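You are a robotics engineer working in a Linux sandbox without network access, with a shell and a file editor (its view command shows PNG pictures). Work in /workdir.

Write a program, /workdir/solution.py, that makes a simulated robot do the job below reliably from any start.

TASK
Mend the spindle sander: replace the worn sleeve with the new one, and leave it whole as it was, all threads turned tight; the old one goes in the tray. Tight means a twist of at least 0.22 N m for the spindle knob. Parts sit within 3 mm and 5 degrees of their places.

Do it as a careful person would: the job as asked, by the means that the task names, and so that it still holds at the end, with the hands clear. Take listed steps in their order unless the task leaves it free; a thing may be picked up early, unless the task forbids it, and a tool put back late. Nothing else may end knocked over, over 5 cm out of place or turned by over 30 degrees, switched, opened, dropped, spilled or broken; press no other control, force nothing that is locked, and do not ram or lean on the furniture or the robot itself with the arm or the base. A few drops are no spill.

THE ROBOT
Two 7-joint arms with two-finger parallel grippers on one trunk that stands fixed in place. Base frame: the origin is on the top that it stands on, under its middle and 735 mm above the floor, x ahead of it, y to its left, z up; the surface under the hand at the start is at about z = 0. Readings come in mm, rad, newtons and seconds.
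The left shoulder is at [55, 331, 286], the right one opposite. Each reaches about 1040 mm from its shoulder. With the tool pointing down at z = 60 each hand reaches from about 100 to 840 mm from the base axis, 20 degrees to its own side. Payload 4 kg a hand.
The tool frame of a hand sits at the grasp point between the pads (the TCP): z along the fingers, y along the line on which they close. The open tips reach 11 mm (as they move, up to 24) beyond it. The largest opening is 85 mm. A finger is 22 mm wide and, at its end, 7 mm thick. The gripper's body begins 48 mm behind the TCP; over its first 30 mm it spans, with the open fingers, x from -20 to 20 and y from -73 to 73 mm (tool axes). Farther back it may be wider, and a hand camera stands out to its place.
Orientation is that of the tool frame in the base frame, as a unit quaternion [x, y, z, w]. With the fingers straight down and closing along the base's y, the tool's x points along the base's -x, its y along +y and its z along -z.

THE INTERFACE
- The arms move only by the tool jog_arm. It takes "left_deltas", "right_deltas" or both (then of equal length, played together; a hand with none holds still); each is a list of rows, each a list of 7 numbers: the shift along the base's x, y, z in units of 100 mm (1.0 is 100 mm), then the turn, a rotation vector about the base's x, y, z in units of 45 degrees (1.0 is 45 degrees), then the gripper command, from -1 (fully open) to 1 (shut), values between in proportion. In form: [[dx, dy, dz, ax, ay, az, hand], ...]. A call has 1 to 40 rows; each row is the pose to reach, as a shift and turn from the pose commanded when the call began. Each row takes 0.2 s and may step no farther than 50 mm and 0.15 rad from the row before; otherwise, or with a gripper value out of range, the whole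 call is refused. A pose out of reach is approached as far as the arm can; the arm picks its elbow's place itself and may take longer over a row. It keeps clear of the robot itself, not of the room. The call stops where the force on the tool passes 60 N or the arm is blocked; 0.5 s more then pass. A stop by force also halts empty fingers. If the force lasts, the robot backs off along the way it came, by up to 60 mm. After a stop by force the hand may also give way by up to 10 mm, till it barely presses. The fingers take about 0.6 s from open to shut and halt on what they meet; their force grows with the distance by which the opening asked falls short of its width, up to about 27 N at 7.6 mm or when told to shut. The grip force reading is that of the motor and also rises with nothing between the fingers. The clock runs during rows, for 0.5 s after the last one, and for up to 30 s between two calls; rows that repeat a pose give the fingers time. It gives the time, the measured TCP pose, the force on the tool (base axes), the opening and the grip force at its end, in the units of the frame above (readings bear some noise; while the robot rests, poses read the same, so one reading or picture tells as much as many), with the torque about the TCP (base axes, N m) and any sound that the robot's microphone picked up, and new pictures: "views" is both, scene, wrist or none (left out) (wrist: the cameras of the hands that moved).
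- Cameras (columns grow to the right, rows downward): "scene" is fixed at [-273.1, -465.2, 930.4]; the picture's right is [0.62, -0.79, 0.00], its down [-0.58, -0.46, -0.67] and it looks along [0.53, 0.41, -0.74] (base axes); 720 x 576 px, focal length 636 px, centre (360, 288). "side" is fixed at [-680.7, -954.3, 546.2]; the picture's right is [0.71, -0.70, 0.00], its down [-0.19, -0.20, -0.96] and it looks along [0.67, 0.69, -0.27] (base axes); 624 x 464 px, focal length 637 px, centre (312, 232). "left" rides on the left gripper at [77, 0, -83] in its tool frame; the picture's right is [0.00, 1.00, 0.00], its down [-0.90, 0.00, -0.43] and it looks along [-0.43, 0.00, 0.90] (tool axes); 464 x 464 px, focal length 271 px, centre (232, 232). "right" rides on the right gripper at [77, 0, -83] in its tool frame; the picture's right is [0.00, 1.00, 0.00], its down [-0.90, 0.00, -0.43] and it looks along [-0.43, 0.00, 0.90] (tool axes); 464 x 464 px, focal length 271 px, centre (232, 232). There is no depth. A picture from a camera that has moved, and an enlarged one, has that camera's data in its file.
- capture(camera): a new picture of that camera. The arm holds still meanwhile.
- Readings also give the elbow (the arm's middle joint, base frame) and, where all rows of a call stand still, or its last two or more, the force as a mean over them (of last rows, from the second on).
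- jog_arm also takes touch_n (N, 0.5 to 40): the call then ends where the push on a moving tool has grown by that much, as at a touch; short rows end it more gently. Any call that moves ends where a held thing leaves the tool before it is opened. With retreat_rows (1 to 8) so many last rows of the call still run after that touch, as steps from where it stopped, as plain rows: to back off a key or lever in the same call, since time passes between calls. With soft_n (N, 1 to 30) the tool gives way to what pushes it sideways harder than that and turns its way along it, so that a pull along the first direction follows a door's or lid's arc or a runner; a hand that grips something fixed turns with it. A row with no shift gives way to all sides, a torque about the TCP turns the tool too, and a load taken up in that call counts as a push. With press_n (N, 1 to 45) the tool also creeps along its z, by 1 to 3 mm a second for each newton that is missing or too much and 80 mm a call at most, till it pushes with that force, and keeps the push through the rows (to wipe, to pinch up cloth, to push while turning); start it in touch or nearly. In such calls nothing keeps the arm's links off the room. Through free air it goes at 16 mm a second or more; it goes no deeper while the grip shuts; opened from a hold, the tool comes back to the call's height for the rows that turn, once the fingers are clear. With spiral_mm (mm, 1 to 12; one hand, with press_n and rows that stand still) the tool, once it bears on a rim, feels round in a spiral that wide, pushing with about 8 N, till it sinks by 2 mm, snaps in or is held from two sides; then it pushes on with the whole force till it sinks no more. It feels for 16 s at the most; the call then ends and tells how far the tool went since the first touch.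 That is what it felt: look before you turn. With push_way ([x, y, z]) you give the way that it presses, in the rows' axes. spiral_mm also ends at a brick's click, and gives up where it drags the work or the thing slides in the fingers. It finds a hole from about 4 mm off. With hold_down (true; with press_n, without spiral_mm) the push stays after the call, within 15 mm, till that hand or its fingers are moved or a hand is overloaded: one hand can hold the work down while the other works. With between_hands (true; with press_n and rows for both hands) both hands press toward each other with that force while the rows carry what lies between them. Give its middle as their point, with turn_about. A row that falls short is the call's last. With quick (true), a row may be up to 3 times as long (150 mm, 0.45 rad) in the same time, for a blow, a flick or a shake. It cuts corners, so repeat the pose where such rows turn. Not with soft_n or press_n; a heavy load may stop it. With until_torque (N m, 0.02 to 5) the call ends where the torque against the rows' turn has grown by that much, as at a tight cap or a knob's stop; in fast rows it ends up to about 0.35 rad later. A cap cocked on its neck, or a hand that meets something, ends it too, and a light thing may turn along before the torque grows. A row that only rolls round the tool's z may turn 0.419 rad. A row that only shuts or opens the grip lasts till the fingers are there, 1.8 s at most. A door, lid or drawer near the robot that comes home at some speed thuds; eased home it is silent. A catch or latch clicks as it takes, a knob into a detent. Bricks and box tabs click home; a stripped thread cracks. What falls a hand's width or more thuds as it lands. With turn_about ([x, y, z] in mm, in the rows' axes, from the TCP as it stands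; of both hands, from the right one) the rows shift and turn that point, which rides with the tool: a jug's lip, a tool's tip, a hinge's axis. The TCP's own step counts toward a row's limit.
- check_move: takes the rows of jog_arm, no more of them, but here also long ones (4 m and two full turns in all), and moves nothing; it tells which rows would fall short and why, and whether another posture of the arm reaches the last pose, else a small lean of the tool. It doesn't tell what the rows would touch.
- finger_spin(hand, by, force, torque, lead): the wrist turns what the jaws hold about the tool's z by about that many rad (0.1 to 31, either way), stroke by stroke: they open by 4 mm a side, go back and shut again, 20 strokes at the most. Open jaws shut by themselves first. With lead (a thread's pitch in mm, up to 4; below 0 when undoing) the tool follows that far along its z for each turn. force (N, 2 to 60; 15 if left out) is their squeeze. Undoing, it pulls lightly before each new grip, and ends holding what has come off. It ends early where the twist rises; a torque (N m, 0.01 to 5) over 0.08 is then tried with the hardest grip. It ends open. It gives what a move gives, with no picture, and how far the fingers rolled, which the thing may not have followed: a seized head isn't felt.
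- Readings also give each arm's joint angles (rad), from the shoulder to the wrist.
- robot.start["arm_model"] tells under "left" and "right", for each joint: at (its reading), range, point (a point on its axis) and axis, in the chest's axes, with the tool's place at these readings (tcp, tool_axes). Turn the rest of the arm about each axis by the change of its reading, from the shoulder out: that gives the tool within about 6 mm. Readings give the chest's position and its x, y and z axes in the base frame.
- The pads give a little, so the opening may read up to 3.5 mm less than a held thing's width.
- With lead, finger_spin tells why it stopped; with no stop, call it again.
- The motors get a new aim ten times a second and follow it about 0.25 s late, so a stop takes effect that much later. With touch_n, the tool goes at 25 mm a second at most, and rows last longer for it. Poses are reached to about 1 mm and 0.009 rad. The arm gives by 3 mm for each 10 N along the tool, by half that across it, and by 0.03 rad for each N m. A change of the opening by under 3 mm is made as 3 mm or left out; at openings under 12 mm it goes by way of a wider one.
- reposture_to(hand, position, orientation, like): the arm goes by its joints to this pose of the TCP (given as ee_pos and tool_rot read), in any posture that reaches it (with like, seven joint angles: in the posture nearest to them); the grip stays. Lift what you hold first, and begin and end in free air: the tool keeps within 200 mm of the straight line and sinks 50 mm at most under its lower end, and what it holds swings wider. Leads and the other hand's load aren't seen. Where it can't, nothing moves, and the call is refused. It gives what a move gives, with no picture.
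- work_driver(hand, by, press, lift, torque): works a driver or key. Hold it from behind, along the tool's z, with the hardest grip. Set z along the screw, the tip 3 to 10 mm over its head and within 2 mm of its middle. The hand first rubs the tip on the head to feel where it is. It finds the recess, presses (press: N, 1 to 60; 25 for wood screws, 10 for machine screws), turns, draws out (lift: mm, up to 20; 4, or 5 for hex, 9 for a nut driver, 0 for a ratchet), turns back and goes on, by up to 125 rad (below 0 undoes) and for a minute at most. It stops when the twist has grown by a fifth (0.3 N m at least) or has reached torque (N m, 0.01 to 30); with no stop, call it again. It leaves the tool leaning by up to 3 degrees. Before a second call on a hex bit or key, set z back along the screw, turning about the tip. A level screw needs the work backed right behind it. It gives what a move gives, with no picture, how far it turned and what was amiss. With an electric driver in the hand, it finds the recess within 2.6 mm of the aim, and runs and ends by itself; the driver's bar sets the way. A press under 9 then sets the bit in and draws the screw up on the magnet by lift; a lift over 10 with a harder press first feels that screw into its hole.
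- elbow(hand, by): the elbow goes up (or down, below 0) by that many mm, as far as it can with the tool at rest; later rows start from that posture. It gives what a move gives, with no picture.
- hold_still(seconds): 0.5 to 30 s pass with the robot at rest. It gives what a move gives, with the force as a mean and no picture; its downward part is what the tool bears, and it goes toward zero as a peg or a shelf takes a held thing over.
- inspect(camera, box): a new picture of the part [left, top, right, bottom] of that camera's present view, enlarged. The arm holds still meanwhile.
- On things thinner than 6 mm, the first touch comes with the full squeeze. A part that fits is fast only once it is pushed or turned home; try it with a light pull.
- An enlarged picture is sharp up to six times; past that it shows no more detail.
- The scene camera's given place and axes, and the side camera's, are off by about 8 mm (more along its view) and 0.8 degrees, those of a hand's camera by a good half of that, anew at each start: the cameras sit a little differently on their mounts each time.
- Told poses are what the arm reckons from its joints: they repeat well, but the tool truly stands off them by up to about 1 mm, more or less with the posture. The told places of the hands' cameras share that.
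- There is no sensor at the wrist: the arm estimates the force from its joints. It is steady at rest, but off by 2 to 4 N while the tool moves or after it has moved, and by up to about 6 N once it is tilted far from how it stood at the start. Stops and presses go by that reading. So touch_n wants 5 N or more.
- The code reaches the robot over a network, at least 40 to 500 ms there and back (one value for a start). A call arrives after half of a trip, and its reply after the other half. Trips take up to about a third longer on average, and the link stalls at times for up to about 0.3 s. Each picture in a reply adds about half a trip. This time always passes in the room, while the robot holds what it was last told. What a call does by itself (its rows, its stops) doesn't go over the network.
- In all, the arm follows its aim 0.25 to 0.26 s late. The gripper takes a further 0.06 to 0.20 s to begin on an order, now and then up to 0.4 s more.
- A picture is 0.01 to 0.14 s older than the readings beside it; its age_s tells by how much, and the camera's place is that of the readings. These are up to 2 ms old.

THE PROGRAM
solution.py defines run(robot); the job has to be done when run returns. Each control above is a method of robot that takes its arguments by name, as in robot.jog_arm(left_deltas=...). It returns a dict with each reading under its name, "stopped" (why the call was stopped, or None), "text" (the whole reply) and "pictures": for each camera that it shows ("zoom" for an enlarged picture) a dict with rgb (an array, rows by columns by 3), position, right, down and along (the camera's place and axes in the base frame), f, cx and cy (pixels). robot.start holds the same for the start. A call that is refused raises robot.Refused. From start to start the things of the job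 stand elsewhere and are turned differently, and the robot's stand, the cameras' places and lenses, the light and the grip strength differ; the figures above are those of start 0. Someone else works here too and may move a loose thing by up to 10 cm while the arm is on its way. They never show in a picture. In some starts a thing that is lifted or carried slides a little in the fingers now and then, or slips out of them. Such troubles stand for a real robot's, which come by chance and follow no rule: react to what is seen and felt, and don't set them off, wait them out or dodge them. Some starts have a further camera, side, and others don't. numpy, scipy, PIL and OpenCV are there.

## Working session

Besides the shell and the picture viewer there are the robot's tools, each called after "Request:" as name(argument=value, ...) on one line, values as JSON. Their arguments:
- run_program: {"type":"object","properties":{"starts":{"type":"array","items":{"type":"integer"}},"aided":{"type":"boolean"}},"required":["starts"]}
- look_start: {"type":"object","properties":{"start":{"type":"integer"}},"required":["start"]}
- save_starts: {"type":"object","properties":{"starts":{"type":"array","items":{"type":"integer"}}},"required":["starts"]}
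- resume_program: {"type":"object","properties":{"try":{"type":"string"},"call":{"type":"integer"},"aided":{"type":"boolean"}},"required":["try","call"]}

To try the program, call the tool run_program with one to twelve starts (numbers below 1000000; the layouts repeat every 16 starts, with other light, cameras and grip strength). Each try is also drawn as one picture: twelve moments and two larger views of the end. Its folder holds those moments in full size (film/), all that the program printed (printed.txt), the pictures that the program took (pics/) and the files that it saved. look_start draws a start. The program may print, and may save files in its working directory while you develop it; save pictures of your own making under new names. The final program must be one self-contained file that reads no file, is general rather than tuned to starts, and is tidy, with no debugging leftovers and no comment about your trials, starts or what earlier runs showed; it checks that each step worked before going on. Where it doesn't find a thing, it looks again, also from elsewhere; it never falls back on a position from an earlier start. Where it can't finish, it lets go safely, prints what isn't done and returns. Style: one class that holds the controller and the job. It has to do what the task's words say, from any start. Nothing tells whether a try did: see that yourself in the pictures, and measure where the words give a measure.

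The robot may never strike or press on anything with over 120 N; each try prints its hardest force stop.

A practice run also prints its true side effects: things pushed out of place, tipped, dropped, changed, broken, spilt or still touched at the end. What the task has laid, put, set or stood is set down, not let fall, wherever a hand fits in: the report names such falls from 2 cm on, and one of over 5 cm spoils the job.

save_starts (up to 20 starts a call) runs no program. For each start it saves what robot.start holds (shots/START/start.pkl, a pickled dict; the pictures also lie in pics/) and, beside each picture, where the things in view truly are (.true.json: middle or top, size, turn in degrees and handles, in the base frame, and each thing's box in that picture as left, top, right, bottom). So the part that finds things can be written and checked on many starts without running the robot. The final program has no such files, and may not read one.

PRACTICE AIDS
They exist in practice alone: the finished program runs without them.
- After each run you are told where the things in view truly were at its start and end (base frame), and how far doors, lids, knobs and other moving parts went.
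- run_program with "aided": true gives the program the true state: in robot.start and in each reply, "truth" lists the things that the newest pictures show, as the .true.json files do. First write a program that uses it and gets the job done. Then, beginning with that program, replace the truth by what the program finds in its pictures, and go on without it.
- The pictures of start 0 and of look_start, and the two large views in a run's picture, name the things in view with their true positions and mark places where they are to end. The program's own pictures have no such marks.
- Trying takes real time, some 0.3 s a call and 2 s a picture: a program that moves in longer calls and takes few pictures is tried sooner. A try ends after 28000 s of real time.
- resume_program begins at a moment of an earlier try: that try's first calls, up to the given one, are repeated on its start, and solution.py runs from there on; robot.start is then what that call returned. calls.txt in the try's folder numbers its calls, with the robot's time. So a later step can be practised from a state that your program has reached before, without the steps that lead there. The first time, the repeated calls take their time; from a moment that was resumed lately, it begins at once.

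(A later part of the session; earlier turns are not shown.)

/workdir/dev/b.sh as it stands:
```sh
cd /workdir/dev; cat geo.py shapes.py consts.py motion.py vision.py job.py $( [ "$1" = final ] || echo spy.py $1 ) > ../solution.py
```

```bash
cd /workdir; cat dev/vision.py
```

```text
    # ------------------------------------------------------------------ seeing

    def look(self):
        picture = self.robot.capture(camera="right")["pictures"]["right"]
        rgb = picture["rgb"].astype(np.float32) / 255
        red, green, blue = np.log(cv2.GaussianBlur(rgb, (0, 0), 1.0) + 0.016).transpose(2, 0, 1)
        return {"image": cv2.GaussianBlur(np.sqrt(rgb), (0, 0), 0.7), "colour": np.dstack([red - green, blue - green, green]),
                "f": picture["f"], "centre": np.array([picture["cx"], picture["cy"]]) - 0.5,
                "tool": self.tool(), "opening": self.reading["right_width"]}

    def prepared(self, name, view, skip=()):
        """The view, with how well each pixel has the thing's colour and with the solids that may hide it."""
        solids = hand_solids(view["opening"] - 1)[:7]
        if self.held not in (None, name):
            solids += placed(self.in_hand, THINGS[self.held]["solids"])
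        low, high = np.array(COLOURS[name], np.float32)
        likeness = 1 - (np.maximum(low - view["colour"], view["colour"] - high) / COLOUR_FRINGE).max(-1).clip(0, 1)
        return {**view, "likeness": likeness, "camera": view["tool"] @ self.mount,
                "screens": placed(view["tool"], solids) + self.obstacles(skip=[name, *skip])}

    @staticmethod
    def outline(thing, pose, view):
        """Those of the thing's edge samples that the view would show, and how many are turned its way."""
        rows, eye = thing["edges"], view["camera"][:3, 3]
        first, second = ((rows[:, 2:] * (local(pose, eye) - rows[:, :1])).sum(-1) > 0).T
        rows = rows[(first != second) | (first & ((rows[:, 2] * rows[:, 3]).sum(1) < 0.7))]
        rows = rows[~hidden(thing["solids"], rows[:, 0], local(pose, eye), -1.2)]
        points = mapped(pose, rows[:, 0])
        return rows[in_picture(view, project(view, view["camera"], points)) & ~hidden(view["screens"], points, eye)], len(rows)

    def slide(self, thing, pose, views, shifts, step):
        """The (score, pose) at the one of the shifts where the thing's outline lies best on edges of its colour."""
        scores, count = np.zeros(len(shifts)), 0.0
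        for view in views:
            rows, facing = self.outline(thing, pose, view)
            count += 0.75 * len(rows) + 0.25 * facing
            if len(rows):
                rows = carried(pose, rows)
                span = max(2.0, 0.7 * step * view["f"] / np.linalg.norm(pose[:3, 3] - view["camera"][:3, 3]))
                across = trace(view, view["camera"], rows)[2] * span
                pixels = project(view, view["camera"], rows[:, 0] + shifts[:, None])
                contrast = np.linalg.norm(sample(view["image"], pixels + across) - sample(view["image"], pixels - across), axis=-1)
                colour = sample(view["likeness"], pixels - 1.3 * across) - 0.5 * sample(view["likeness"], pixels + 1.3 * across)
                scores += (np.minimum(contrast / CLEAR_EDGE, 1) * (0.5 + 0.5 * colour.clip(0, 1))).sum(1)
        return scores.max() / count, shifted(pose, shifts[np.argmax(scores)])

    def align(self, thing, pose, views, spread, reaches, axes=np.eye(3)):
        """Fits the pose to the edges in the views. The spread tells how far it may be off: three shifts (mm) and
        three turns (degrees) in the given axes, and with six more the camera's mount as well.
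        Returns the pose, the mount and the share of the outline that lies on edges."""
        free, pivot = np.flatnonzero(spread), mapped(pose, thing["edges"][:, 0].mean(0))
        weight, state = 1 / np.array(spread, float)[free] ** 2, np.zeros(len(free))

        def arranged(values):
            change = np.zeros(12)
            change[free] = values
            return (shifted(turned(pose, axes @ np.radians(change[3:6]), pivot), axes @ change[:3]),
                    self.mount @ frame(change[6:9], axes=rotation(np.radians(change[9:]))))

        def misses(values):
            now, mount = arranged(values)
            return np.concatenate([((project(view, view["tool"] @ mount, mapped(now, points)) - found) * across).sum(1)
                                   for view, points, found, across in matches])

        for reach in reaches:
            (now, mount), matches, count = arranged(state), [], 0.0
            for view in views:
                view = {**view, "camera": view["tool"] @ mount}
                rows, facing = self.outline(thing, now, view)
                count += 0.85 * len(rows) + 0.15 * facing
                pixels, along, across = trace(view, view["camera"], carried(now, rows))
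                found, clear = nearest_edges(view, pixels, along, across, reach)
                matches.append((view, rows[clear, 0], found[clear], across[clear]))
            for _ in range(3):
                miss = misses(state)
                slopes = np.array([(misses(state + nudge) - miss) / 1e-3 for nudge in 1e-3 * np.eye(len(free))])
                trust = slopes / (1 + (4 * miss / reach) ** 2)
                state = state - np.linalg.solve(trust @ slopes.T + np.diag(weight), trust @ miss + weight * state)
        return (*arranged(state), np.count_nonzero(np.abs(misses(state)) < 0.9) / count)

    def best_fit(self, name, views, seeds, reach, spread, axes=np.eye(3)):
        """Slides the seed poses along the first two of the free axes and refines the best. Returns (score, pose)."""
        thing, fits, span = THINGS[name], [], np.linspace(-reach, reach, 13)
        shifts = lattice(span, span) @ axes.T[np.argsort(spread[:3])[1:]]
        tries = sorted((self.slide(thing, seed, views, shifts, reach / 6) for seed in seeds if views), key=lambda fit: -fit[0])
        for pose in [pose for _, pose in tries[:5]] + seeds[:bool(views)]:
            pose, _, share = self.align(thing, pose, views, spread, (3 + reach // 6, 4, 3, 2), axes)
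            fits.append((np.sqrt(share * self.slide(thing, pose, views, np.zeros((1, 3)), 0)[0]), pose))
        return max(fits, key=lambda fit: fit[0], default=(0.0, None))

    def patches(self, name, views, lift, count):
        """The points, lift over the bench, at which edges of the thing's colour crowd, the most crowded first."""
        xs, ys = np.arange(-120.0, 520, 6), np.arange(-560.0, 660, 6)
        points = lattice(xs, ys, [0])
        points[:, 2] = self.support(points) + lift
        total, seen = np.zeros(len(points)), np.zeros(len(points))
        for view in views:
            slope = sum(np.abs(cv2.Sobel(view["image"], -1, *order)).sum(-1) for order in ((1, 0), (0, 1))) / 8
            marks = cv2.GaussianBlur(view["likeness"] * np.minimum(slope / CLEAR_EDGE * 2, 1), (0, 0), 2)
            pixels = project(view, view["camera"], points)
            shown = in_picture(view, pixels)
            shown[shown] = ~hidden(view["screens"], points[shown], view["camera"][:3, 3], 2.0)
            total, seen = total + shown * sample(marks, pixels), seen + shown
        if "sander" in self.place:
            total *= distance(block(*BENCH, -500, 500), local(self.place["sander"], points)) < 0
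        size = THINGS[name]["size"] / 6
        crowd = cv2.GaussianBlur((total / (seen + 0.5)).reshape(len(xs), -1), (0, 0), size / 3)
        peaks = np.flatnonzero((crowd == cv2.dilate(crowd, np.ones((int(size / 2) | 3,) * 2))) & (crowd > 0.005))
        return points[peaks[np.argsort(-crowd.ravel()[peaks])][:count]]

    @staticmethod
    def rests(name, upright=False):
        """The ways the thing can lie with its middle over the origin, at every heading that looks different."""
        thing, poses = THINGS[name], []
        for spin, tip in RESTS.get(name, [(0, 0)])[:1 if upright else None]:
            lying = frame(axes=rotation((0, np.radians(tip), 0))) @ frame(yaw=spin)
            points = mapped(lying, thing["edges"][:, 0])
            lying = shifted(lying, -(points.min(0) + points.max(0) * (1, 1, 0)) / (2, 2, 1))
            period = thing["period"] if tip % 180 == 0 else 360 if thing["period"] else 180
            poses += [frame(yaw=yaw) @ lying for yaw in np.arange(0, period or 1, min(20, 1300 / thing["size"]))]
        return poses

    def find(self, name, views, upright=False):
        """Looks for the thing all over the views, and on its seat. Returns (score, pose)."""
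        views, thing, rests = [self.prepared(name, view) for view in views], THINGS[name], self.rests(name, upright)
        lift = thing["height"] / 2 if upright else min(thing["height"] / 2, 30)
        spots = self.patches(name, views, lift, int(np.clip(1100 / len(rests), 4, 30 - 20 * upright)))
        seeds = [shifted(rest, spot - UP * lift) for spot in spots for rest in rests]
        if "seat" in thing and not upright:
            seeds += [self.seat(name) @ frame(UP * height, yaw) for height in (0, thing["entry"] - thing["seat"][2])
                      for yaw in range(0, 72 if name == "knob" else 1, 18)]
        return self.best_fit(name, views, seeds, 8 + 0.3 * thing["size"], (9, 9, 0, 0, 0, 9 * bool(thing["period"] or not upright)))

    def view_from(self, goals):
        """The view from the first of the goals that can be reached, as a list of one, or of none."""
        return [] if self.travel(goals) is None else [self.look()]

    def viewpoints(self, point, clear, unlike=None):
        """Tool poses more than clear over the point from which it is in sight; unlike is a pose to differ from."""
        solids, options = self.obstacles(), []
        for yaw, height, back in lattice(range(0, 360, 30), (0, 50, 110, 180), (15, 70)):
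            pose = frame(point + UP * (clear + height), yaw, DOWN) @ frame((-back, 0, 0))
            if unlike is None or pose[:3, 0] @ unlike[:3, 0] < 0.55:
                screened = hidden(solids, point + np.c_[circle(15, 6), np.full(6, 8)], (pose @ self.mount)[:3, 3], 2.0).mean()
                options.append(((height + back) / 5 + 150 * screened, pose))
        return self.ranked(options)

    def lookouts(self, ring):
        """The views from those of the lookouts round the sander that can be reached, one by one."""
        for point, yaw in ring:
            yield from self.view_from([self.place["sander"] @ frame(np.add(point, UP * up), yaw, DOWN) for up in (0, 50)])

    def survey(self):
        """Finds the sander, measures how the camera sits on the hand, and finds the things around."""
        for point in FIRST_LOOKS:
            self.park_left()
            views = self.view_from([frame(point, 0, DOWN)])
            score, guard = self.find("guard", views, upright=True)
            if score > SEEN:
                break
        else:
            raise RuntimeError("the sander is nowhere to be seen")
        self.place_sander(guard @ np.linalg.inv(frame(THINGS["guard"]["seat"])))
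        self.find_leaflet(views)
        for view in self.lookouts(RING):
            views.append(view)
            prepared = [self.prepared("guard", view, ["sander", *self.fitted]) for view in views]
            sander, self.mount, share = self.align(WHOLE, self.place["sander"], prepared, MOUNT_SPREAD, (14, 10, 6, 3, 2))
            self.place_sander(sander)
        if len(views) < 3 or share < SEEN:
            raise RuntimeError("the sander can't be made out")
        self.find_leaflet(views)
        for name in ("tray", "new sleeve"):
            score, pose = self.find(name, views, upright=True)
            if score > SEEN:
                self.place[name] = pose
        for name in ("tray", "new sleeve"):
            self.locate(name)

    def place_sander(self, pose):
        self.place["sander"] = pose
        self.place.update({name: self.seat(name) for name in self.fitted})

    def find_leaflet(self, views):
        seeds = [self.place["sander"] @ frame(spot) for spot in lattice(range(-60, 200, 80), range(-480, 481, 80), [0]) if abs(spot[1]) > 200]
        score, pose = self.best_fit("leaflet", [self.prepared("leaflet", view) for view in views], seeds, 44, (9, 9, 0, 0, 0, 3))
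        if score > GLIMPSED:
            self.place["leaflet"] = pose

    def locate(self, name):
        """Where the thing is; if that isn't known, it is looked for: from here, where it was last, then all round."""
        def views():
            yield self.look()
            self.travel([shifted(self.aim["right"], UP * max(CROSSING[2] - self.aim["right"][2, 3], 1))])
            if name in self.last_seen:
                yield from self.view_from(self.viewpoints(self.last_seen[name] * (1, 1, 0), CROSSING[2]))
            yield from self.lookouts(RING + WIDE_RING + RING)

        misleading = []
        for view in views() if name not in self.place else ():
            score, pose = self.find(name, [view], upright=name == "tray")
            if score > GLIMPSED and sum(np.linalg.norm((pose - other)[:3, 3]) < 25 for other in misleading) < 2:
                if self.examine(name, pose):
                    break
                misleading.append(pose)
        if name not in self.place:
            raise RuntimeError(f"the {name} is nowhere to be seen")
        return self.place[name]

    def examine(self, name, pose):
        """Looks closely, from two sides, at what may be the thing, and notes how it lies if it is."""
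        thing, views = THINGS[name], []
        for _ in range(2):
            points = mapped(pose, thing["edges"][:, 0])
            clear = points[:, 2].max() - points[:, 2].mean() + 70 + thing["size"] / 3
            views += self.view_from(self.viewpoints(points.mean(0), clear, views[0]["tool"] if views else None))
            score, pose = self.find(name, views, upright=name == "tray")
            if score < GLIMPSED:
                return False
        if name != "tray" and len(views) == 2:
            middle = mapped(pose, thing["edges"][:, 0].mean(0))
            seeds = [pose] + [shifted(turned(pose, (*tip, 0), middle), UP * size * thing["size"] / 2)
                              for size in (0.25, 0.5, 0.8) for tip in circle(size, 12)]
            leaning = self.best_fit(name, [self.prepared(name, view) for view in views], seeds, 15, (6, 6, 5, 9, 9, 9))
            if leaning[0] > score + 0.06:
                score, pose = leaning
        if score < SEEN:
            return False
        if thing["period"] == 0 and tilt(pose) > 90:
            pose = pose @ frame(UP * thing["height"], axes=DOWN)
        if tilt(pose) < UPRIGHT:
            pose = frame(pose[:3, 3], heading(pose))
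            if "seat" in thing and np.linalg.norm((pose - self.seat(name))[:2, 3]) < 5:
                pose[:2, 3] = self.seat(name)[:2, 3]
                self.fitted.add(name)
        self.place[name] = pose
        return True

    def confirm(self, name, least=SEEN):
        """Looks whether the thing is where it is thought to be, and corrects that. Tells how far off it was (mm);
        a thing that isn't there is endlessly far off, and its place is forgotten."""
        pose = self.place[name]
        spread = (6, 6, 0, 0, 0, 9 * bool(THINGS[name]["period"] or tilt(pose) > 1))
        seeds = [pose @ frame(yaw=yaw) for yaw in range(0, 72 if name == "knob" else 1, 18)]
        score, seen = self.best_fit(name, [self.prepared(name, self.look())], seeds, 9, spread)
        if score < least:
            self.last_seen[name] = self.place.pop(name)[:3, 3]
            self.fitted.discard(name)
            return np.inf
        off = np.linalg.norm((seen - pose)[:3, 3])
        if name not in self.fitted or off > 3:
            self.place[name] = seen
        elif name == "knob":
            self.place[name] = frame(pose[:3, 3], heading(seen))
        return off

    def gauge(self):
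        """Looks whether the held thing has slid in the fingers since the last look, and notes how it sits now."""
        name, tool, first = self.held, self.tool(), self.sighted is None
        views, pose = [self.prepared(name, self.look())], tool @ (self.in_hand if first else self.sighted)
        spread = (4, 0.5, 4, 0, 4, 9 * (name == "knob"))
        kept = self.best_fit(name, views, [pose], 0, spread, tool[:3, :3])
        seeds = [turned(pose, tool[:3, 1] * np.radians(pitch), mapped(tool, 8 * UP)) for pitch in range(-24, 25, 6)]
        slid = self.best_fit(name, views, seeds, 12, spread, tool[:3, :3])
        score, seen = slid if slid[0] > kept[0] + 0.08 else kept
        middle = UP * THINGS[name]["height"] / 2
        shift, ray = mapped(seen, middle) - mapped(pose, middle), mapped(pose, middle) - views[0]["camera"][:3, 3]
        across = np.linalg.norm(np.cross(shift, ray)) / np.linalg.norm(ray)
        pitch = np.degrees(abs(turn_between(pose, seen) @ tool[:3, 1]))
        moved = max(across, pitch * min(THINGS[name]["size"], 100) / 130) > (2.5 if first else 1.0)
        if score > SEEN - 0.05 and (moved or first):
            self.sighted = np.linalg.inv(tool) @ seen
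            if moved:
                self.in_hand = self.sighted @ np.linalg.inv(pose) @ tool @ self.in_hand
```

```bash
cd /workdir; cat dev/job.py
```

```text
    # ------------------------------------------------------------------ taking

    def seat(self, name):
        return self.place["sander"] @ frame(THINGS[name]["seat"])

    def grasps(self, name):
        """The (cost, tool pose) of the ways to take a standing thing."""
        yaws = {"guard": [0], "knob": range(0, 360, 36)}.get(name, range(0, 360, 15))
        options = [(abs(lean), self.place[name] @ frame(UP * THINGS[name]["grip"][0], yaw, DOWN @ rotation((0, np.radians(lean), 0))))
                   for yaw in yaws for lean in ((0, 15, -15, 28, -28) if "sleeve" in name else (0,))]
        if name != "worn sleeve":
            return options
        outward = (self.locate("tray")[:3, 3] - SHOULDER) * (1, 1, 0)
        wanted = np.clip((np.linalg.norm(outward) - 500) / 310, 0, 0.48) * outward / np.linalg.norm(outward)
        return [(200 * np.linalg.norm(pose[:2, 2] - wanted[:2]), pose) for _, pose in options]

    def holds(self, name, pose):
        """The ways to take a thing that lies or is hard to get at, as (width, [(cost, tool pose), ...]) for each
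        width between the pads. The cheapest are those that let the hand stand it up with the least lean."""
        thing, body = THINGS[name], placed(pose, THINGS[name]["solids"])
        level = 90 + np.degrees(np.arctan2(pose[2, 1], pose[2, 0]))
        for width, across, sites in SITES[name]:
            yaws = (across, across + 180) if across is not None else level + np.arange(0, 360, 30 if abs(pose[2, 2]) > 0.96 else 180)
            closings = [y for y in ((pose @ frame(yaw=yaw))[:3, 0] for yaw in yaws) if abs(y[2]) < 0.5]
            shut, apart = (skin(hand_solids(opening)[:7], 6) for opening in (width, width + PLAY))
            options = []
            for y, lean, site in itertools.product(closings, range(-54, 55, 9), mapped(pose, sites)):
                z = rotation(y * np.radians(lean)) @ (y * y[2] - UP) / np.sqrt(1 - y[2] ** 2)
                tool = frame(site, axes=np.c_[np.cross(y, z), y, z])
                depth = max((mapped(tool, shut)[:, 2].min() - self.support(site[None])[0] - 1.5) / z[2], 5)
                tool = shifted(tool, -depth * z)
                if depth < tip_reach(width) - 1 and self.gaps(mapped(tool, apart)[None], body)[0] > 4:
                    after = np.degrees(np.arccos(np.clip(-z @ pose[:3, 2] if thing["period"] else abs(z @ pose[:3, 2]), -1, 1)))
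                    cost = 0 if name == "worn sleeve" else max(abs(lean), after) + 100 * (after > STEEPEST)
                    options.append((cost + abs(lean) / 4 + depth / 2 + (site - pose[:3, 3]) @ z / 4, tool))
            yield width, options

    def hover_over(self, name):
        """Brings the open hand before the thing. Returns the grasp, the way back from it, and whether it is the usual one."""
        thing, pose = THINGS[name], self.locate(name)
        top = max(mapped(pose, thing["edges"][:, 0])[:, 2].max(), (SPINDLE_TOP - 5) * (name in self.fitted))
        usual = [(thing["grip"][1], self.grasps(name))] if tilt(pose) < UPRIGHT else []
        for count, (width, options) in enumerate(itertools.chain(usual, self.holds(name, pose) if name not in self.fitted else [])):
            def lead_in(grasp):
                return UP * (top + 50 - grasp[2, 3]) if count < len(usual) else -60 * grasp[:3, 2]

            grasp = self.travel(self.ranked(options, width + PLAY, skip=[name]), opening=width + PLAY, lead_in=lead_in)
            if grasp is not None:
                self.span = width
                return grasp, lead_in(grasp), count < len(usual)
        raise InterruptedError(f"the hand has no way to the {name}")

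    def reach_for(self, name):
        """Brings the open fingers round the thing. Tells whether that is its usual grasp."""
        for _ in range(6):
            grasp, way, usual = self.hover_over(name)
            if name == "knob" and usual:
                self.raise_elbow(allowed=10)
            before = self.place[name]
            if self.confirm(name) > 8:
                continue
            turn = (heading(self.place[name] @ np.linalg.inv(before)) + 18) % 36 - 18
            grasp = shifted(turned(grasp, UP * np.radians(turn), before[:3, 3]), (self.place[name] - before)[:3, 3])
            self.nudge(shifted(grasp, way))
            if not self.sink(grasp, way=way / np.linalg.norm(way)) and self.confirm(name, GLIMPSED) < 4:
                return usual
            self.play(self.line(self.aim["right"], shifted(grasp, way), 12))
        raise InterruptedError(f"the fingers didn't get round the {name}")

    def close_on(self, name):
        self.set_opening(0, bound=True)
        if abs(self.reading["right_width"] - self.span) > 4:
            self.set_opening(self.span + PLAY, bound=True)
            raise InterruptedError(f"the fingers didn't close on the {name}")

    def pick_up(self, name):
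        """Takes the thing as it stands or lies, and lifts it clear. Tells whether it is in its usual grasp."""
        usual = self.reach_for(name)
        fitted = name in self.fitted
        if fitted and name == "knob":
            self.unscrew()
        else:
            self.close_on(name)
        pose = self.place.pop(name)
        self.held, self.in_hand, self.sighted = name, np.linalg.inv(self.tool()) @ pose, None
        self.in_hand[1, 3] -= mapped(self.in_hand, UP * THINGS[name]["height"] / 2)[1]
        self.fitted.discard(name)
        self.gauge()
        self.rise((PIN_TOP if name == "guard" else SPINDLE_TOP) + 15 - pose[2, 3] if fitted else 25)
        return usual

    def take(self, name):
        """Takes the thing; one that lies or is hard to get at is first stood up in the open, unless it goes to the tray."""
        for _ in range(6):
            if self.pick_up(name) or name == "worn sleeve":
                return
            self.stand_up(name)
        raise InterruptedError(f"the {name} can't be stood up")

    # ------------------------------------------------------------------ putting

    def carry_over(self, options, hover):
        """Brings the held thing over the first of the (cost, pose) places that the hand can serve, and returns that."""
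        self.gauge()
        grip = np.linalg.inv(self.in_hand)
        goal = self.travel(self.ranked([(cost, pose @ grip) for cost, pose in options]), lead_in=lambda _: UP * hover)
        if goal is None:
            raise InterruptedError(f"there is no way for the {self.held}")
        return goal @ self.in_hand

    def lower_onto(self, target, entry=None, touch=TOUCH):
        """Lowers the held thing toward the target pose until it touches. Tells how far above it that was."""
        self.gauge()
        goal = target @ np.linalg.inv(self.in_hand)
        self.nudge(shifted(goal, UP * (self.aim["right"][2, 3] - goal[2, 3])))
        careful = [goal[2, 3]] + ([] if entry is None else [goal[2, 3] + entry - target[2, 3]])
        self.sink(shifted(goal, -8 * UP), careful, touch=touch)
        return self.tool()[2, 3] - goal[2, 3]

    def let_go(self, target):
        """Leaves the held thing at the target, and tells how far from there it is seen afterwards."""
        name, self.held = self.held, None
        self.place[name] = target
        self.set_opening(self.span + PLAY, bound=True)
        top = max(mapped(target, THINGS[name]["edges"][:, 0])[:, 2].max(), SPINDLE_TOP * (name in self.fitted))
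        self.withdraw(top + 50 - self.aim["right"][2, 3])
        return self.confirm(name)

    def support(self, points):
        """The height of what lies under these points; till the sander is found, that of its plate."""
        if "sander" not in self.place:
            return np.full(len(points), PLATE_TOP)
        height = np.where(np.abs(local(self.place["sander"], points)[..., :2]).max(-1) < PLATE, PLATE_TOP, 0.0)
        if "tray" in self.place:
            inside = (np.abs(local(self.place["tray"], points)[..., :2]) < (69, 54)).all(-1)
            height = np.where(inside, TRAY_FLOOR, height)
        return height

    def free_spots(self, radius, on_plate=False, farthest=260):
        """The (cost, point) of the places with that much room round them; those in the open and near the spindle are cheap."""
        sander = self.place["sander"]
        grid = lattice(np.arange(-135, 200, 15), np.arange(-255, farthest, 15), [0])
        inset = PLATE - np.abs(grid[:, :2]).max(1)
        spots = mapped(sander, grid[(on_plate & (inset > radius + 12)) | (inset < -radius - 16)])
        spots[:, 2] = self.support(spots)
        solids = self.obstacles(skip=["sander"]) + placed(sander, THINGS["sander"]["solids"][2:])
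        low, high = (np.min([distance(solid, spots + height * UP) for solid in solids for height in heights], 0)
                     for heights in ((20, 70, 110), (230,)))
        costs = 0.2 * np.linalg.norm((spots - sander[:3, 3])[:, :2], axis=1) + 2 * np.maximum(45 + radius - low, 0)
        costs += 0.6 * np.maximum(140 - high, 0) + np.maximum(STRETCH[0] + 20 - np.linalg.norm((spots - SHOULDER)[:, :2], axis=1), 0)
        return list(zip(costs[low > radius + 12], spots[low > radius + 12]))

    def waiting_places(self, name):
        """The (cost, pose) of places where the thing can wait out of the way."""
        guard, options = name == "guard", []
        busy = [self.place[other][:3, 3] for other in ["new sleeve", "tray"] + ["sander"] * guard if other in self.place]
        for cost, spot in self.free_spots(THINGS[name]["radius"], name in ("knob", "collar")):
            for yaw in (0, -45, -90, -135) if guard else [0]:
                pose = frame(spot, heading(self.place["sander"]) + yaw)
                ends = mapped(pose, [(0, 0, 0), (-66 * guard, 0, 0)])
                near = np.array([np.linalg.norm((ends - point)[:, :2], axis=1).min() for point in busy])
                options.append((cost + np.maximum((175 if guard else 115) - near, 0).sum(), pose))
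        options = sorted(options, key=lambda option: option[0])
        return options[:300] if guard else self.any_way_round(options[:40], 45)

    @staticmethod
    def any_way_round(options, step):
        return [(cost, turned(pose, UP * np.radians(yaw), pose[:3, 3])) for cost, pose in options for yaw in range(0, 360, step)]

    def set_down(self, options, hover=25):
        name, target = self.held, self.carry_over(options, hover)
        if abs(self.lower_onto(target)) > 5:
            raise InterruptedError(f"the {name} didn't come to rest")
        self.let_go(target)

    def set_aside(self, name):
        self.set_down(self.waiting_places(name))

    def grounded(self, axes):
        """The pose of the held thing, so turned, with its middle over the origin and it or the fingers just down."""
        pose = frame(axes=axes)
        points = mapped(pose, THINGS[self.held]["edges"][:, 0])
        fingers = mapped(pose @ np.linalg.inv(self.in_hand), self.hand_points(load=False))
        return shifted(pose, -np.r_[(points.min(0) + points.max(0))[:2] / 2, min(points[:, 2].min(), fingers[:, 2].min() - 1)])

    def stand_up(self, name):
        """Sets the held, fallen thing down upright or, failing that, so that it can be stood up next."""
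        thing, grip = THINGS[name], np.linalg.inv(self.in_hand)
        lying = (self.tool() @ self.in_hand)[:3, :3]
        postures = [(0, np.eye(3)), (600, lying)] + [(0, DOWN)] * (thing["period"] == 0)
        if tilt(lying) > 120:
            postures += [(300, rotation(self.tool()[:3, 1] * np.radians(way * (tilt(lying) - 90))) @ lying) for way in (1, -1)]
        spots = self.free_spots(thing["size"] / 2, name != "guard", farthest=420)
        spots = sorted(spots, key=lambda spot: spot[0])[:150:3]
        options = []
        for cost, axes in postures:
            if 180 - tilt(axes @ grip[:3, :3]) > STEEPEST + 1 or 120 < tilt(axes) < 179 > cost:
                continue
            rest = self.grounded(axes)
            frames = self.any_way_round([(cost + spot_cost / 3, frame(spot)) for spot_cost, spot in spots], 30)
            ahead = np.zeros(len(frames))
            if cost:
                holds = sorted(sum((options for _, options in self.holds(name, rest)), []), key=lambda hold: hold[0])[:2]
                ahead = np.min([self.crowding([pose @ hold for _, pose in frames]) + [self.lean_cost(pose @ hold) for _, pose in frames]
                                for _, hold in holds] + [ahead + 250], 0)
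            options += [(own + extra + self.lean_cost(pose @ rest @ grip), pose @ rest) for (own, pose), extra in zip(frames, ahead)]
        self.set_down(options)
        self.place.pop(name, None)

    @staticmethod
    def lean_cost(tool):
        """A leaning hand reaches best with its fingers pointing away from the shoulder."""
        outward = (tool[:3, 3] - SHOULDER)[:2]
        return 60 * (np.linalg.norm(tool[:2, 2]) - tool[:2, 2] @ outward / np.linalg.norm(outward))

    def in_tray(self, name):
        middle = local(self.locate("tray"), mapped(self.locate(name), UP * THINGS[name]["height"] / 2))
        return bool((np.abs(middle) < (50, 36, TRAY_FLOOR + 42)).all())

    def put_in_tray(self, name):
        axes = (self.tool() @ self.in_hand)[:3, :3]
        standing = tilt(axes) < 30
        rest = frame() if standing else self.grounded(axes)
        for _ in range(4):
            tray = self.locate("tray")
            spots = lattice((-34, 0, 34), (-20, 0, 20), [TRAY_FLOOR]) * (1 if standing else (0.3, 0.3, 1))
            options = [(np.linalg.norm(mapped(tray, spot) - SHOULDER) / 10 + np.hypot(*spot[:2]) / 4, tray @ frame(spot)) for spot in spots]
            target = self.carry_over([(cost, pose @ rest) for cost, pose in self.any_way_round(options, 15)], 50)
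            if self.confirm("tray") < 6:
                if abs(self.lower_onto(target, entry=35)) < 4:
                    self.let_go(target)
                    if self.in_tray(name):
                        return
                    break
                self.rise(50)
        raise InterruptedError("the worn sleeve didn't come to rest in the tray")

    def fit(self, name):
        """Puts the held thing on the spindle or, the guard, on its pins. Where it sticks, it is lifted off and tried
        a little turned, and then a little to the sides."""
        seat, entry = self.seat(name), THINGS[name]["entry"]
        options = [(0, seat)] if name == "guard" else self.any_way_round([(0, seat)], 15)
        target = self.carry_over(options, (PIN_TOP if name == "guard" else SPINDLE_TOP) + 15 - seat[2, 3])
        for miss in [(0, 0)] * 2 * ("sleeve" in name) + OFFSETS:
            short = self.lower_onto(shifted(target, (*miss, 0)), entry)
            for _ in range(3):
                if 2.5 < short < entry - 8 - seat[2, 3]:
                    short = self.lower_onto(shifted(target, (*miss, 0)), touch=2 * TOUCH)
            if abs(short) < 2.5:
                self.fitted.add(name)
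                if self.let_go(target) < 3 or np.linalg.norm((self.locate(name) - seat)[:3, 3]) < 3:
                    return
                break
            self.rise(max(entry + 7 - seat[2, 3] - short, 7))
            if name != "guard":
                target = target @ frame(yaw=-13 * np.sign(self.reading["right_joint angles"][6]))
        raise InterruptedError(f"the {name} didn't go on")

    # ------------------------------------------------------------------ the knob

    def turn_path(self, start, degrees, rate, lead=0.0):
        """Poses that turn the tool round the spindle, rising by lead for each turn to the left."""
        upright = start[2, 2] < -0.99998
        count = int(np.radians(abs(degrees)) / (rate if upright else min(rate, ROW_TURN))) + 1
        return [shifted(turned(start, UP * np.radians(angle), self.place["sander"][:3, 3]), UP * lead * angle / 360)
                for angle in degrees * np.arange(count + 1) / count]

    def free_turn(self, way):
        """How far the wrist can roll that way from here, in whole steps of the knob's lobes."""
        solids = self.obstacles()
        for degrees in range(288, 0, -36):
            track = self.follow("right", self.turn_path(self.aim["right"], way * degrees, 0.3))
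            if track is not None and self.arm_gap(track[1], solids) > min(15, self.arm_gap(track[1][:1], solids) - 3):
                return way * degrees
        return 0

    def feel_axis(self):
        """The gripped knob pulls the hand to the spindle along the line of the pads; that corrects the sander's place."""
        line = self.aim["right"][:3, 1] * (1, 1, 0)
        shift = 0.4 * np.clip((self.tool() - self.aim["right"])[:3, 3] @ line, -2, 2) * line
        for name in ("sander", *self.fitted):
            self.place[name] = shifted(self.place[name], shift)

    def regrip(self, way):
        """Opens, rolls back against the way of the work (with none, to mid range) and takes the knob anew."""
        if self.opening["right"] == 0:
            self.set_opening(self.span + PLAY, bound=True)
        knob, yaw = self.place["knob"], heading(self.aim["right"][:3, :3] @ DOWN)
        start = frame(knob[:3, 3] + UP * THINGS["knob"]["grip"][0], yaw - (yaw - heading(knob) + 18) % 36 + 18, DOWN)
        self.play(self.line(self.aim["right"], start), bound=True)
        back = self.free_turn(-way) if way else 36 * round((self.free_turn(1) + self.free_turn(-1)) / 72)
        path = self.turn_path(start, back, ROLL_RATE)
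        if self.play(path + path[-1:], bound=True):
            raise InterruptedError("the wrist was stopped")
        self.close_on("knob")
        self.feel_axis()

    def stroke(self, way, rate=ROLL_RATE, **options):
        """Turns the gripped knob as far as the wrist goes. Tells whether it was stopped."""
        start, degrees = self.aim["right"], self.free_turn(way)
        stopped = self.play(self.turn_path(start, degrees, rate, PITCH), bound=True, **options)
        if stopped:
            degrees = way * ((way * (heading(self.tool()) - heading(start)) + 20) % 360 - 20)
        self.place["knob"] = shifted(self.place["knob"], UP * PITCH * degrees / 360) @ frame(yaw=degrees)
        return stopped

    def on_thread(self):
        """Tries the gripped knob with a light pull."""
        start, height = self.aim["right"], self.tool()[2, 3]
        self.play([shifted(start, 5 * UP)] * 3, bound=True)
        if self.tool()[2, 3] - height > 2.8:
            self.place["knob"] = shifted(self.place["knob"], UP * (self.tool()[2, 3] - height))
            return False
        self.play([start] * 2, bound=True)
        return True

    def unscrew(self):
        for _ in range(14):
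            self.regrip(1)
            if self.stroke(1):
                raise InterruptedError("the knob was stopped")
            if not self.on_thread():
                return
            self.feel_axis()
        raise RuntimeError("the knob doesn't come off")

    def screw_on(self, name):
        top = shifted(self.seat(name), UP * (THINGS[name]["entry"] - self.seat(name)[2, 3]))
        grip = np.linalg.inv(self.in_hand)
        options = [(abs(heading((pose @ grip)[:3, :3] @ DOWN)), pose) for _, pose in self.any_way_round([(0, top)], 15)]
        for miss in OFFSETS:
            target = self.carry_over(options, 16)
            if abs(self.lower_onto(shifted(target, (*miss, 0)))) < 2.5:
                self.place[name] = target
                try:
                    self.play([shifted(self.aim["right"], -1.5 * UP)], bound=True)
                    self.stroke(-1)
                    self.play([shifted(self.aim["right"], 1.5 * UP)], bound=True)
                    caught = self.on_thread()
                finally:
                    pose = self.place.pop(name)
                if caught:
                    self.held, self.place[name] = None, pose
                    self.fitted.add(name)
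                    return self.run_down()
            self.rise(12)
        raise InterruptedError("the knob didn't take the thread")

    def run_down(self):
        """Turns the knob down its thread to the collar, and tight."""
        seat_height = self.seat("knob")[2, 3]
        for _ in range(16):
            left = self.place["knob"][2, 3] - seat_height
            self.regrip(-1)
            stopped = self.stroke(-1, ROLL_RATE / 2 if left < 2 else ROLL_RATE, until_torque=0.3)
            if stopped and self.place["knob"][2, 3] - seat_height < 1.2:
                break
        else:
            raise RuntimeError("the knob doesn't run down to its seat")
        self.regrip(0)
        stops = 0
        for _ in range(8):
            self.reading = self.robot.finger_spin(hand="right", by=1.2, force=20, lead=PITCH, torque=TIGHT)
            self.aim["right"], self.opening["right"] = self.tool(), self.reading["right_width"]
            stops = stops + 1 if "torque asked" in (self.reading["stopped"] or "") else 0
            if stops == 2:
                self.place["knob"] = self.seat("knob")
                return self.rise(45)
        raise RuntimeError("the knob doesn't come tight")

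    # ------------------------------------------------------------------ the job

    def park_left(self):
        spots = [(250, 600, 450), (300, 580, 430), (280, 520, 450), (250, 480, 430)]
        if self.aim["left"][1, 3] < spots[0][1] - 10 or self.aim["left"][0, 3] > spots[0][0] + 10:
            self.travel([frame(spot, yaw, DOWN) for spot in spots for yaw in (0, 40, -40, 80, -80, 180)], "left")
        if self.reading["left_elbow"][1] < 250:
            self.raise_elbow("left")

    def move(self, name, put):
        """Takes the thing and puts it somewhere, beginning anew when that goes amiss."""
        for _ in range(7):
            try:
                if self.held != name:
                    if name == "worn sleeve" and self.in_tray(name):
                        return
                    self.take(name)
                return put(name)
            except (InterruptedError, self.robot.Refused) as error:
                trouble = error
            with contextlib.suppress(InterruptedError):
                self.back_off()
        raise RuntimeError(trouble)

    def back_off(self):
        if not self.held and self.span:
            self.set_opening(self.span + PLAY)
        self.withdraw(45)
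        self.raise_elbow()

    def give_up(self):
        """Sets down what the hand holds and takes the hand clear."""
        with contextlib.suppress(InterruptedError):
            if self.held:
                self.stand_up(self.held)
        with contextlib.suppress(InterruptedError):
            if self.held:
                self.sink(shifted(self.aim["right"], -UP * self.aim["right"][2, 3]))
        self.held = None
        self.back_off()

    def run(self):
        steps = [(f"take the {name} off", name, self.set_aside) for name in ("guard", "knob", "collar", "washer")]
        steps += [("put the worn sleeve in the tray", "worn sleeve", self.put_in_tray)]
        steps += [(f"put the {name} on", name, self.screw_on if name == "knob" else self.fit)
                  for name in ("new sleeve", "washer", "collar", "knob", "guard")]
        try:
            self.survey()
            while steps:
                self.move(*steps[0][1:])
                steps.pop(0)
        except (RuntimeError, InterruptedError, self.robot.Refused) as error:
            print(f"Stopped, because {error}. Not done: {'; '.join(step[0] for step in steps)}.")
            self.give_up()
        self.withdraw(80)


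def run(robot):
    SanderMender(robot).run()
```

```bash
cd /workdir; cat dev/spy.py dev/mock.py dev/m3.py dev/ev.py; sh dev/b.sh; nproc; free -g
```

```text
import pickle, traceback, sys
np.set_printoptions(precision=1, suppress=True, linewidth=200)
_log = open('log.txt', 'w')
def log(*a): print(*a, file=_log, flush=True)
NAMES = {'spindle guard': 'guard', 'spindle knob': 'knob', 'brass collar': 'collar', 'drum washer': 'washer', 'worn sleeve': 'worn sleeve',
         'new sleeve': 'new sleeve', 'tray': 'tray', 'leaflet': 'leaflet'}
class Spy:
    """Logs the robot's calls."""
    def __init__(s, robot):
        s.r = robot; s.start = robot.start; s.Refused = robot.Refused; s.truth = {}; s.n = 0; s.last = None
    def __getattr__(s, k):
        f = getattr(s.r, k)
        def g(**kw):
            try: r = f(**kw)
            except s.Refused as e: log('REFUSED', k, e); raise
            s.n += 1
            if k == 'capture':
                s.truth = {NAMES[t['name']]: t for t in r.get('truth') or [] if t['name'] in NAMES}; s.last = r['pictures'].get('right')
            if 'right_ee_pos' in r:
                h = 'left' if 'left_deltas' in kw or kw.get('hand') == 'left' else 'right'
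                R = Rotation.from_quat(r[h + '_tool_rot']).as_matrix()
                extra = [l.replace("the force on the tool changed by as much as was asked; the commanded pose now lies on the row's line, as far along as the tool got", "TOUCH")[:150]
                         for l in r['text'].split('\n') if not l.startswith(('left_', 'right_', 'time', 'chest', 'hardest', 'stops so', 'head pan')) and 'joints allow' not in l and k != 'elbow']
                log(f"  {s.n} {k[:3]}{len(kw.get(h+'_deltas', []))}{'L'*(h=='left')} t={r['time']:.0f} p={np.array(r[h+'_ee_pos'])} y={heading(R@DOWN):.0f} l={np.degrees(np.arccos(-R[2,2]*.9999999)):.0f} F={np.round(r[h+'_wrist_force']).astype(int)} w={r[h+'_width']} el={np.round(r[h+'_elbow']).astype(int)} q7={r[h+'_joint angles'][6]:.1f}", *extra)
            return r
        return g
def middle(n, p): return mapped(p, (32 - PINS if n == 'guard' else 0, 0, THINGS[n]['height'] / 2))
class Logged(SanderMender):
    records = None
    def err(s, n, p):
        t = s.robot.truth.get(n)
        return '' if not t or p is None else f"err={middle(n, p) - t['centre']} tilt {tilt(p):.0f}/{t['tilt']}"
    def look(s):
        v = super().look(); c = s.robot.last; f = sys._getframe(1)
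        s.records.append(dict(tag=f.f_code.co_name + ' ' + str(f.f_locals.get('name', '')), n=s.robot.n, tool=s.tool(), width=s.reading['right_width'], rgb=cv2.imencode('.png', c['rgb'])[1], f=c['f'], cx=c['cx'], cy=c['cy'],
                              held=s.held, in_hand=s.in_hand, span=s.span, place=dict(s.place), fitted=set(s.fitted), truth=s.robot.truth, mount=s.mount, q=s.reading['right_joint angles'],
                              left=(s.reading['left_joint angles'], s.reading['left_ee_pos'], s.reading['left_tool_rot'])))
        return v
    def best_fit(s, *a, **k):
        r = super().best_fit(*a, **k); s.score = r[0]; return r
    def find(s, name, *a, **k):
        sc, p = super().find(name, *a, **k); log(f' find {name} #{len(s.records)-1} {sc:.2f}', None if p is None else middle(name, p), None if p is None else round(tilt(p)), s.err(name, p)); return sc, p
    def examine(s, name, p):
        r = super().examine(name, p); log(' EXAMINE', name, r, f'{s.score:.2f}', *([middle(name, s.place[name]), round(tilt(s.place[name])), name in s.fitted, s.err(name, s.place[name])] if r else [])); return r
    def confirm(s, name, *a):
        r = super().confirm(name, *a); log(f' {"confirm" if r < 4 else "MOVED"} {name} #{len(s.records)-1} {s.score:.2f} off={r:.1f}', s.err(name, s.place.get(name))); return r
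    def gauge(s):
        b = s.in_hand; super().gauge(); n = s.held
        log(f' {"gauge" if b is s.in_hand else "SLID"} {n} #{len(s.records)-1} {s.score:.2f}', *([] if b is s.in_hand else [middle(n, s.in_hand) - middle(n, b), np.degrees(turn_between(b, s.in_hand))]), s.err(n, s.tool() @ s.in_hand))
    def place_sander(s, p):
        super().place_sander(p); log(' sander', p[:2, 3], f'{heading(p):.1f}', s.mount[:3, 3])
    def feel_axis(s):
        super().feel_axis(); log(' axis', s.place['sander'][:2, 3])
    def lower_onto(s, *a, **k):
        r = super().lower_onto(*a, **k); log(f' {"short" if abs(r) < 2.5 else "SHORT"} {s.held} {r:.1f}'); return r
    def travel(s, goals, *a, **k):
        r = super().travel(goals, *a, **k)
        i = [i for i, g in enumerate(goals) if g is r]
        if i != [0]: log(' goal', i, 'of', len(goals))
        return r
def traced(name):
    f = getattr(Logged, name)
    def g(s, *a, **k):
        log(name.upper(), *[x for x in a if isinstance(x, str)])
        try: return f(s, *a, **k)
        except (InterruptedError, RuntimeError) as e: log('INTERRUPTED in', name, e); raise
    setattr(Logged, name, g)
for _n in ('take', 'set_aside', 'put_in_tray', 'fit', 'screw_on', 'unscrew', 'run_down', 'back_off', 'survey', 'stand_up', 'give_up'): traced(_n)
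def run(robot):
    m = Logged(Spy(robot)); m.records = []
    try: m.run(); log('END')
    except Exception as e: log(traceback.format_exc()); log('CRASH', repr(e))
    pickle.dump(dict(records=m.records, start={k: v for k, v in robot.start.items() if k != 'truth'}), open('records.pkl', 'wb'))
"""Kinematic stand-in for the robot, to try the planner offline."""
import sys,pickle,json,time,os,numpy as np
sys.path.insert(0,'/workdir'); os.makedirs('/tmp/mock',exist_ok=True); os.chdir('/tmp/mock')
import solution as S
from solution import *
def truth_pose(n,t):
    c=np.array(t['centre'],float); p=frame((c[0],c[1],t['foot_top_z'][0]),t['yaw']+90*(n!='knob'))
    return p@frame((PINS-32,0,0)) if n=='guard' else p
class Mock:
    Refused=ValueError
    def __init__(s,n):
        s.start=pickle.load(open(f'/workdir/shots/{n}/start.pkl','rb')); s.T={}
        for k in [n]+[k for k in range(n%16,40,16)]:
          for cam in pickle.load(open(f'/workdir/shots/{k}/start.pkl','rb'))['pictures']:
            for t in json.load(open(f'/workdir/shots/{k}/pics/000_{cam}.true.json'))['things']:
                if t['name'] in NAMES: s.T.setdefault(NAMES[t['name']],t)
        s.r=dict(s.start); s.k=SanderMender(s); s.cmd=dict(s.k.aim); s.t=0; s.turn=0; s.qs=[]
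    def finger_spin(s,**k):
        s.r=dict(s.r); s.r['stopped']='the torque asked for'; return s.r
    def elbow(s,hand,by):
        q=np.array(s.r[hand+'_joint angles'],float); goal=s.k.kinematics(hand,q)[0]; lo,hi=np.transpose(s.start['arm_model'][hand]['range'])
        for i in range(600):
            T,P,A=s.k.kinematics(hand,q); J=np.hstack([np.cross(A,T[:3,3]-P)/1000,A]).T
            n=np.linalg.svd(J)[2][-1]; g=np.cross(A[:3],P[3]-P[:3])[:,2]@n[:3]
            if abs(g)<3: break
            q2=q+0.01*np.sign(g)*n+np.linalg.pinv(J)@np.r_[(goal-T)[:3,3]/1000,turn_between(T,goal)]
            if (q2<lo).any() or (q2>hi).any(): break
            q=q2
        s.r=dict(s.r); s.r[hand+'_joint angles']=q; s.r[hand+'_elbow']=P[3]; s.t+=2.5; s.r['text']='ELBOW'; s.ne=getattr(s,'ne',0)+1
        return s.r
    def jog_arm(s,**kw):
        h='left' if 'left_deltas' in kw else 'right'; rows=np.array(kw[h+'_deltas']); assert len(rows)<=40
        a=s.cmd[h]; path=[frame(a[:3,3]+r[:3]*100,axes=rotation(r[3:6]*np.pi/4)@a[:3,:3]) for r in rows]; stop=None; m=s.m
        for p,q in zip([a]+path,path):
            v=turn_between(p,q); roll=np.linalg.norm(np.cross(v,q[:3,2]))<0.005
            assert np.linalg.norm((q-p)[:3,3])<50 and np.linalg.norm(v)<(0.419 if roll else 0.15),(v,rows)
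        if 'touch_n' in kw and m.held:
            f=sys._getframe()
            while f and (f.f_code.co_name!='lower_onto' or 'goal' not in f.f_locals): f=f.f_back
            z=f.f_locals['goal'][2,3] if f else 60
            for i,p in enumerate(path):
                if p[2,3]<=z: path=path[:i]+[shifted(p,UP*(z-p[2,3]))]; stop='touch'; break
        if 'until_torque' in kw and m.place['knob'][2,3]<135: path=path[:len(path)//2]; stop='torque'
        s.k.reading=s.r; jm=S.JOINT_MARGIN; S.JOINT_MARGIN=jm*0; tr=s.k.follow(h,path); S.JOINT_MARGIN=jm
        assert tr is not None,'joint limit'
        r=s.r=dict(s.r); s.cmd[h]=p=path[-1]; s.t+=0.2*len(path)+0.8; s.qs+=list(tr[1][:,3]) if h=='right' else []
        f=sys._getframe(); names=[]
        while f: names.append(f.f_code.co_name); f=f.f_back
        pos=p[:3,3].copy()
        if 'on_thread' in names and rows[0,2]>0 and (m.place['knob'][2,3]<142.5 or m.held): pos[2]-=5
        r.update({h+'_ee_pos':np.round(pos,1).tolist(),h+'_tool_rot':Rotation.from_matrix(p[:3,:3]).as_quat(),h+'_joint angles':tr[0][-1],h+'_elbow':tr[1][-1,3],'stopped':stop,'text':'','time':round(s.t,1)})
        w=(1-rows[-1,6])*42.5
        r[h+'_width']=round(m.span if w<1 else w,1)
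        return r
class Dry(Logged):
    def look(s): return dict(tool=s.tool())
    def confirm(s,n,*a): s.real[n]=s.place[n]; return 0
    def gauge(s): pass
    def locate(s,n):
        if n not in s.place: s.place[n]=s.real[n]
        return s.place[n]
    def survey(s):
        T=s.robot.r.T; s.real={}; s.park_left()
        assert s.view_from([frame(FIRST_LOOKS[0],0,DOWN)])
        k=T.get('knob') or T.get('washer') or T['worn sleeve']
        s.place_sander(frame((*k['centre'][:2],0),k['yaw']+90)); s.place['leaflet']=truth_pose('leaflet',T['leaflet'])
        s.nv=len(list(s.lookouts(RING)))
        for n in('tray','new sleeve'): s.place[n]=truth_pose(n,T[n])
def make(n):
    r=Mock(n); m=r.m=Dry(Spy(r)); S.log('=== start',n); return r,m
if __name__=='__main__':
    for n in map(int,sys.argv[1:]):
        t0=time.time(); r,m=make(n); parks={}; lg=m.let_go
        def let_go(t,lg=lg):
            if m.held not in m.fitted: parks[m.held[:2]]=np.r_[local(m.place['sander'],t[:3,3])[:2],heading(t)].round().astype(int).tolist()[:2+(m.held=='guard')]
            return lg(t)
        m.let_go=let_go
        try: m.run(); res='ok'
        except Exception as e: res=repr(e)[:80]; S.log(traceback.format_exc())
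        el=local(m.place['sander'],np.array(r.qs)) if 'sander' in m.place else np.zeros((1,3))
        print(n,res,getattr(m,'nv',0),round(r.t),'s cpu',round(time.time()-t0),'elb u',el[:,0].min().round(),el[:,0].max().round(),'L',np.round(r.r['left_elbow']).astype(int),str(parks).replace("'",""),flush=True)
from mock import *
import copy,collections
rng=np.random.default_rng(int(sys.argv[1])); names=sys.argv[3:] or ['guard','knob','collar','new sleeve','worn sleeve']
stats=collections.defaultdict(list)
def snap(m,r): return copy.deepcopy((m.place,m.fitted,m.aim,m.opening,m.span,m.reading,r.r,r.cmd,m.real))
def back(m,r,s): m.place,m.fitted,m.aim,m.opening,m.span,m.reading,r.r,r.cmd,m.real=copy.deepcopy(s); m.held=None
for n in rng.choice(16,int(sys.argv[2]),replace=False):
    r,m=make(n); states=[]; co=m.carry_over
    def carry(o,h):
        st=snap(m,r); p0=m.tool()@m.in_hand; t=co(o,h); states.append((m.held,st,p0[:3,3],t[:3,3])); return t
    m.carry_over=carry; m.run(); m.carry_over=co
    for name,st,a,b in states:
        if name not in names: continue
        back(m,r,st)
        rests=[p for p in m.rests(name) if tilt(p)>10 and (name!='guard' or tilt(p)<170)]
        for _ in range(300):
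            pt=a+(b-a)*rng.random()+rng.normal(0,45,3); pt[2]=0; pt[2]=m.support(pt[None])[0]
            P=frame(pt,rng.uniform(0,360))@rests[rng.integers(len(rests))]; pts=mapped(P,THINGS[name]['edges'][:,0])
            if m.gaps((pts+UP*3)[None],m.obstacles())[0]>1 and (m.support(pts)==pt[2]).mean()>0.8: break
        m.real[name]=P; m.opening['right']=60; m.travel([shifted(m.aim['right'],UP*max(240-m.aim['right'][2,3],1))]); cnt=[0]; su=Logged.stand_up
        def stand(nm): cnt[0]+=1; su(m,nm)
        m.stand_up=stand; t0=time.time(); T0=r.t; S.log('#### case',n,name,local(m.place['sander'],pt),tilt(P))
        try:
            m.move(name,m.put_in_tray if name=='worn sleeve' else lambda nm:None); res='ok'
        except (RuntimeError,AssertionError) as e: res=str(e)[:40]
        del m.stand_up
        stats[name].append((res=='ok',cnt[0],time.time()-t0))
        if res!='ok' or cnt[0]>3: print(n,name,'tilt',round(tilt(P)),'at',local(m.place['sander'],pt).round(),'dir',round(np.degrees(np.arctan2(P[1,2],P[0,2]))),res,cnt,round(time.time()-t0),flush=True)
for k,a in stats.items(): a=np.array(a); print(k,int(a[:,0].sum()),'of',len(a),'rounds',a[a[:,0]>0,1].astype(int),'cpu',a[:,2].mean().round())
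"""Notable events of a run's logs."""
import sys,glob,re
for f in sorted(glob.glob(f'/workdir/runs/{sys.argv[1]}*/log.txt')):
    L=open(f).read().split('\n'); out=[]; n=''
    for l in L:
        m=re.match(r'  (\d+) ',l)
        if m:
            n=m[1]
            if 'stopped' in l and 'TOUCH' not in l and 'torque' not in l or 'out of reach' in l: out.append(f'{n}:'+l[l.index('q7')+7:][:70])
        elif re.match(r' ?(MOVED|SLID|SHORT|EXAMINE|INTERRUPTED|REFUSED|CRASH|STAND_UP|GIVE_UP)',l):
            l=re.sub(r'\s+',' ',l.strip()).replace('[ ','[').replace(' ]',']').replace('INTERRUPTED in ','!')
            out.append(f'{n}:'+(l if len(sys.argv)>2 else l.split(' err=')[0]))
    print(f.split('/')[-2],'|',' | '.join(out)[:int(sys.argv[2]) if len(sys.argv)>2 else 900])
2
               total        used        free      shared  buff/cache   available
Mem:               3           0           3           0           0           3
Swap:              0           0           0
```

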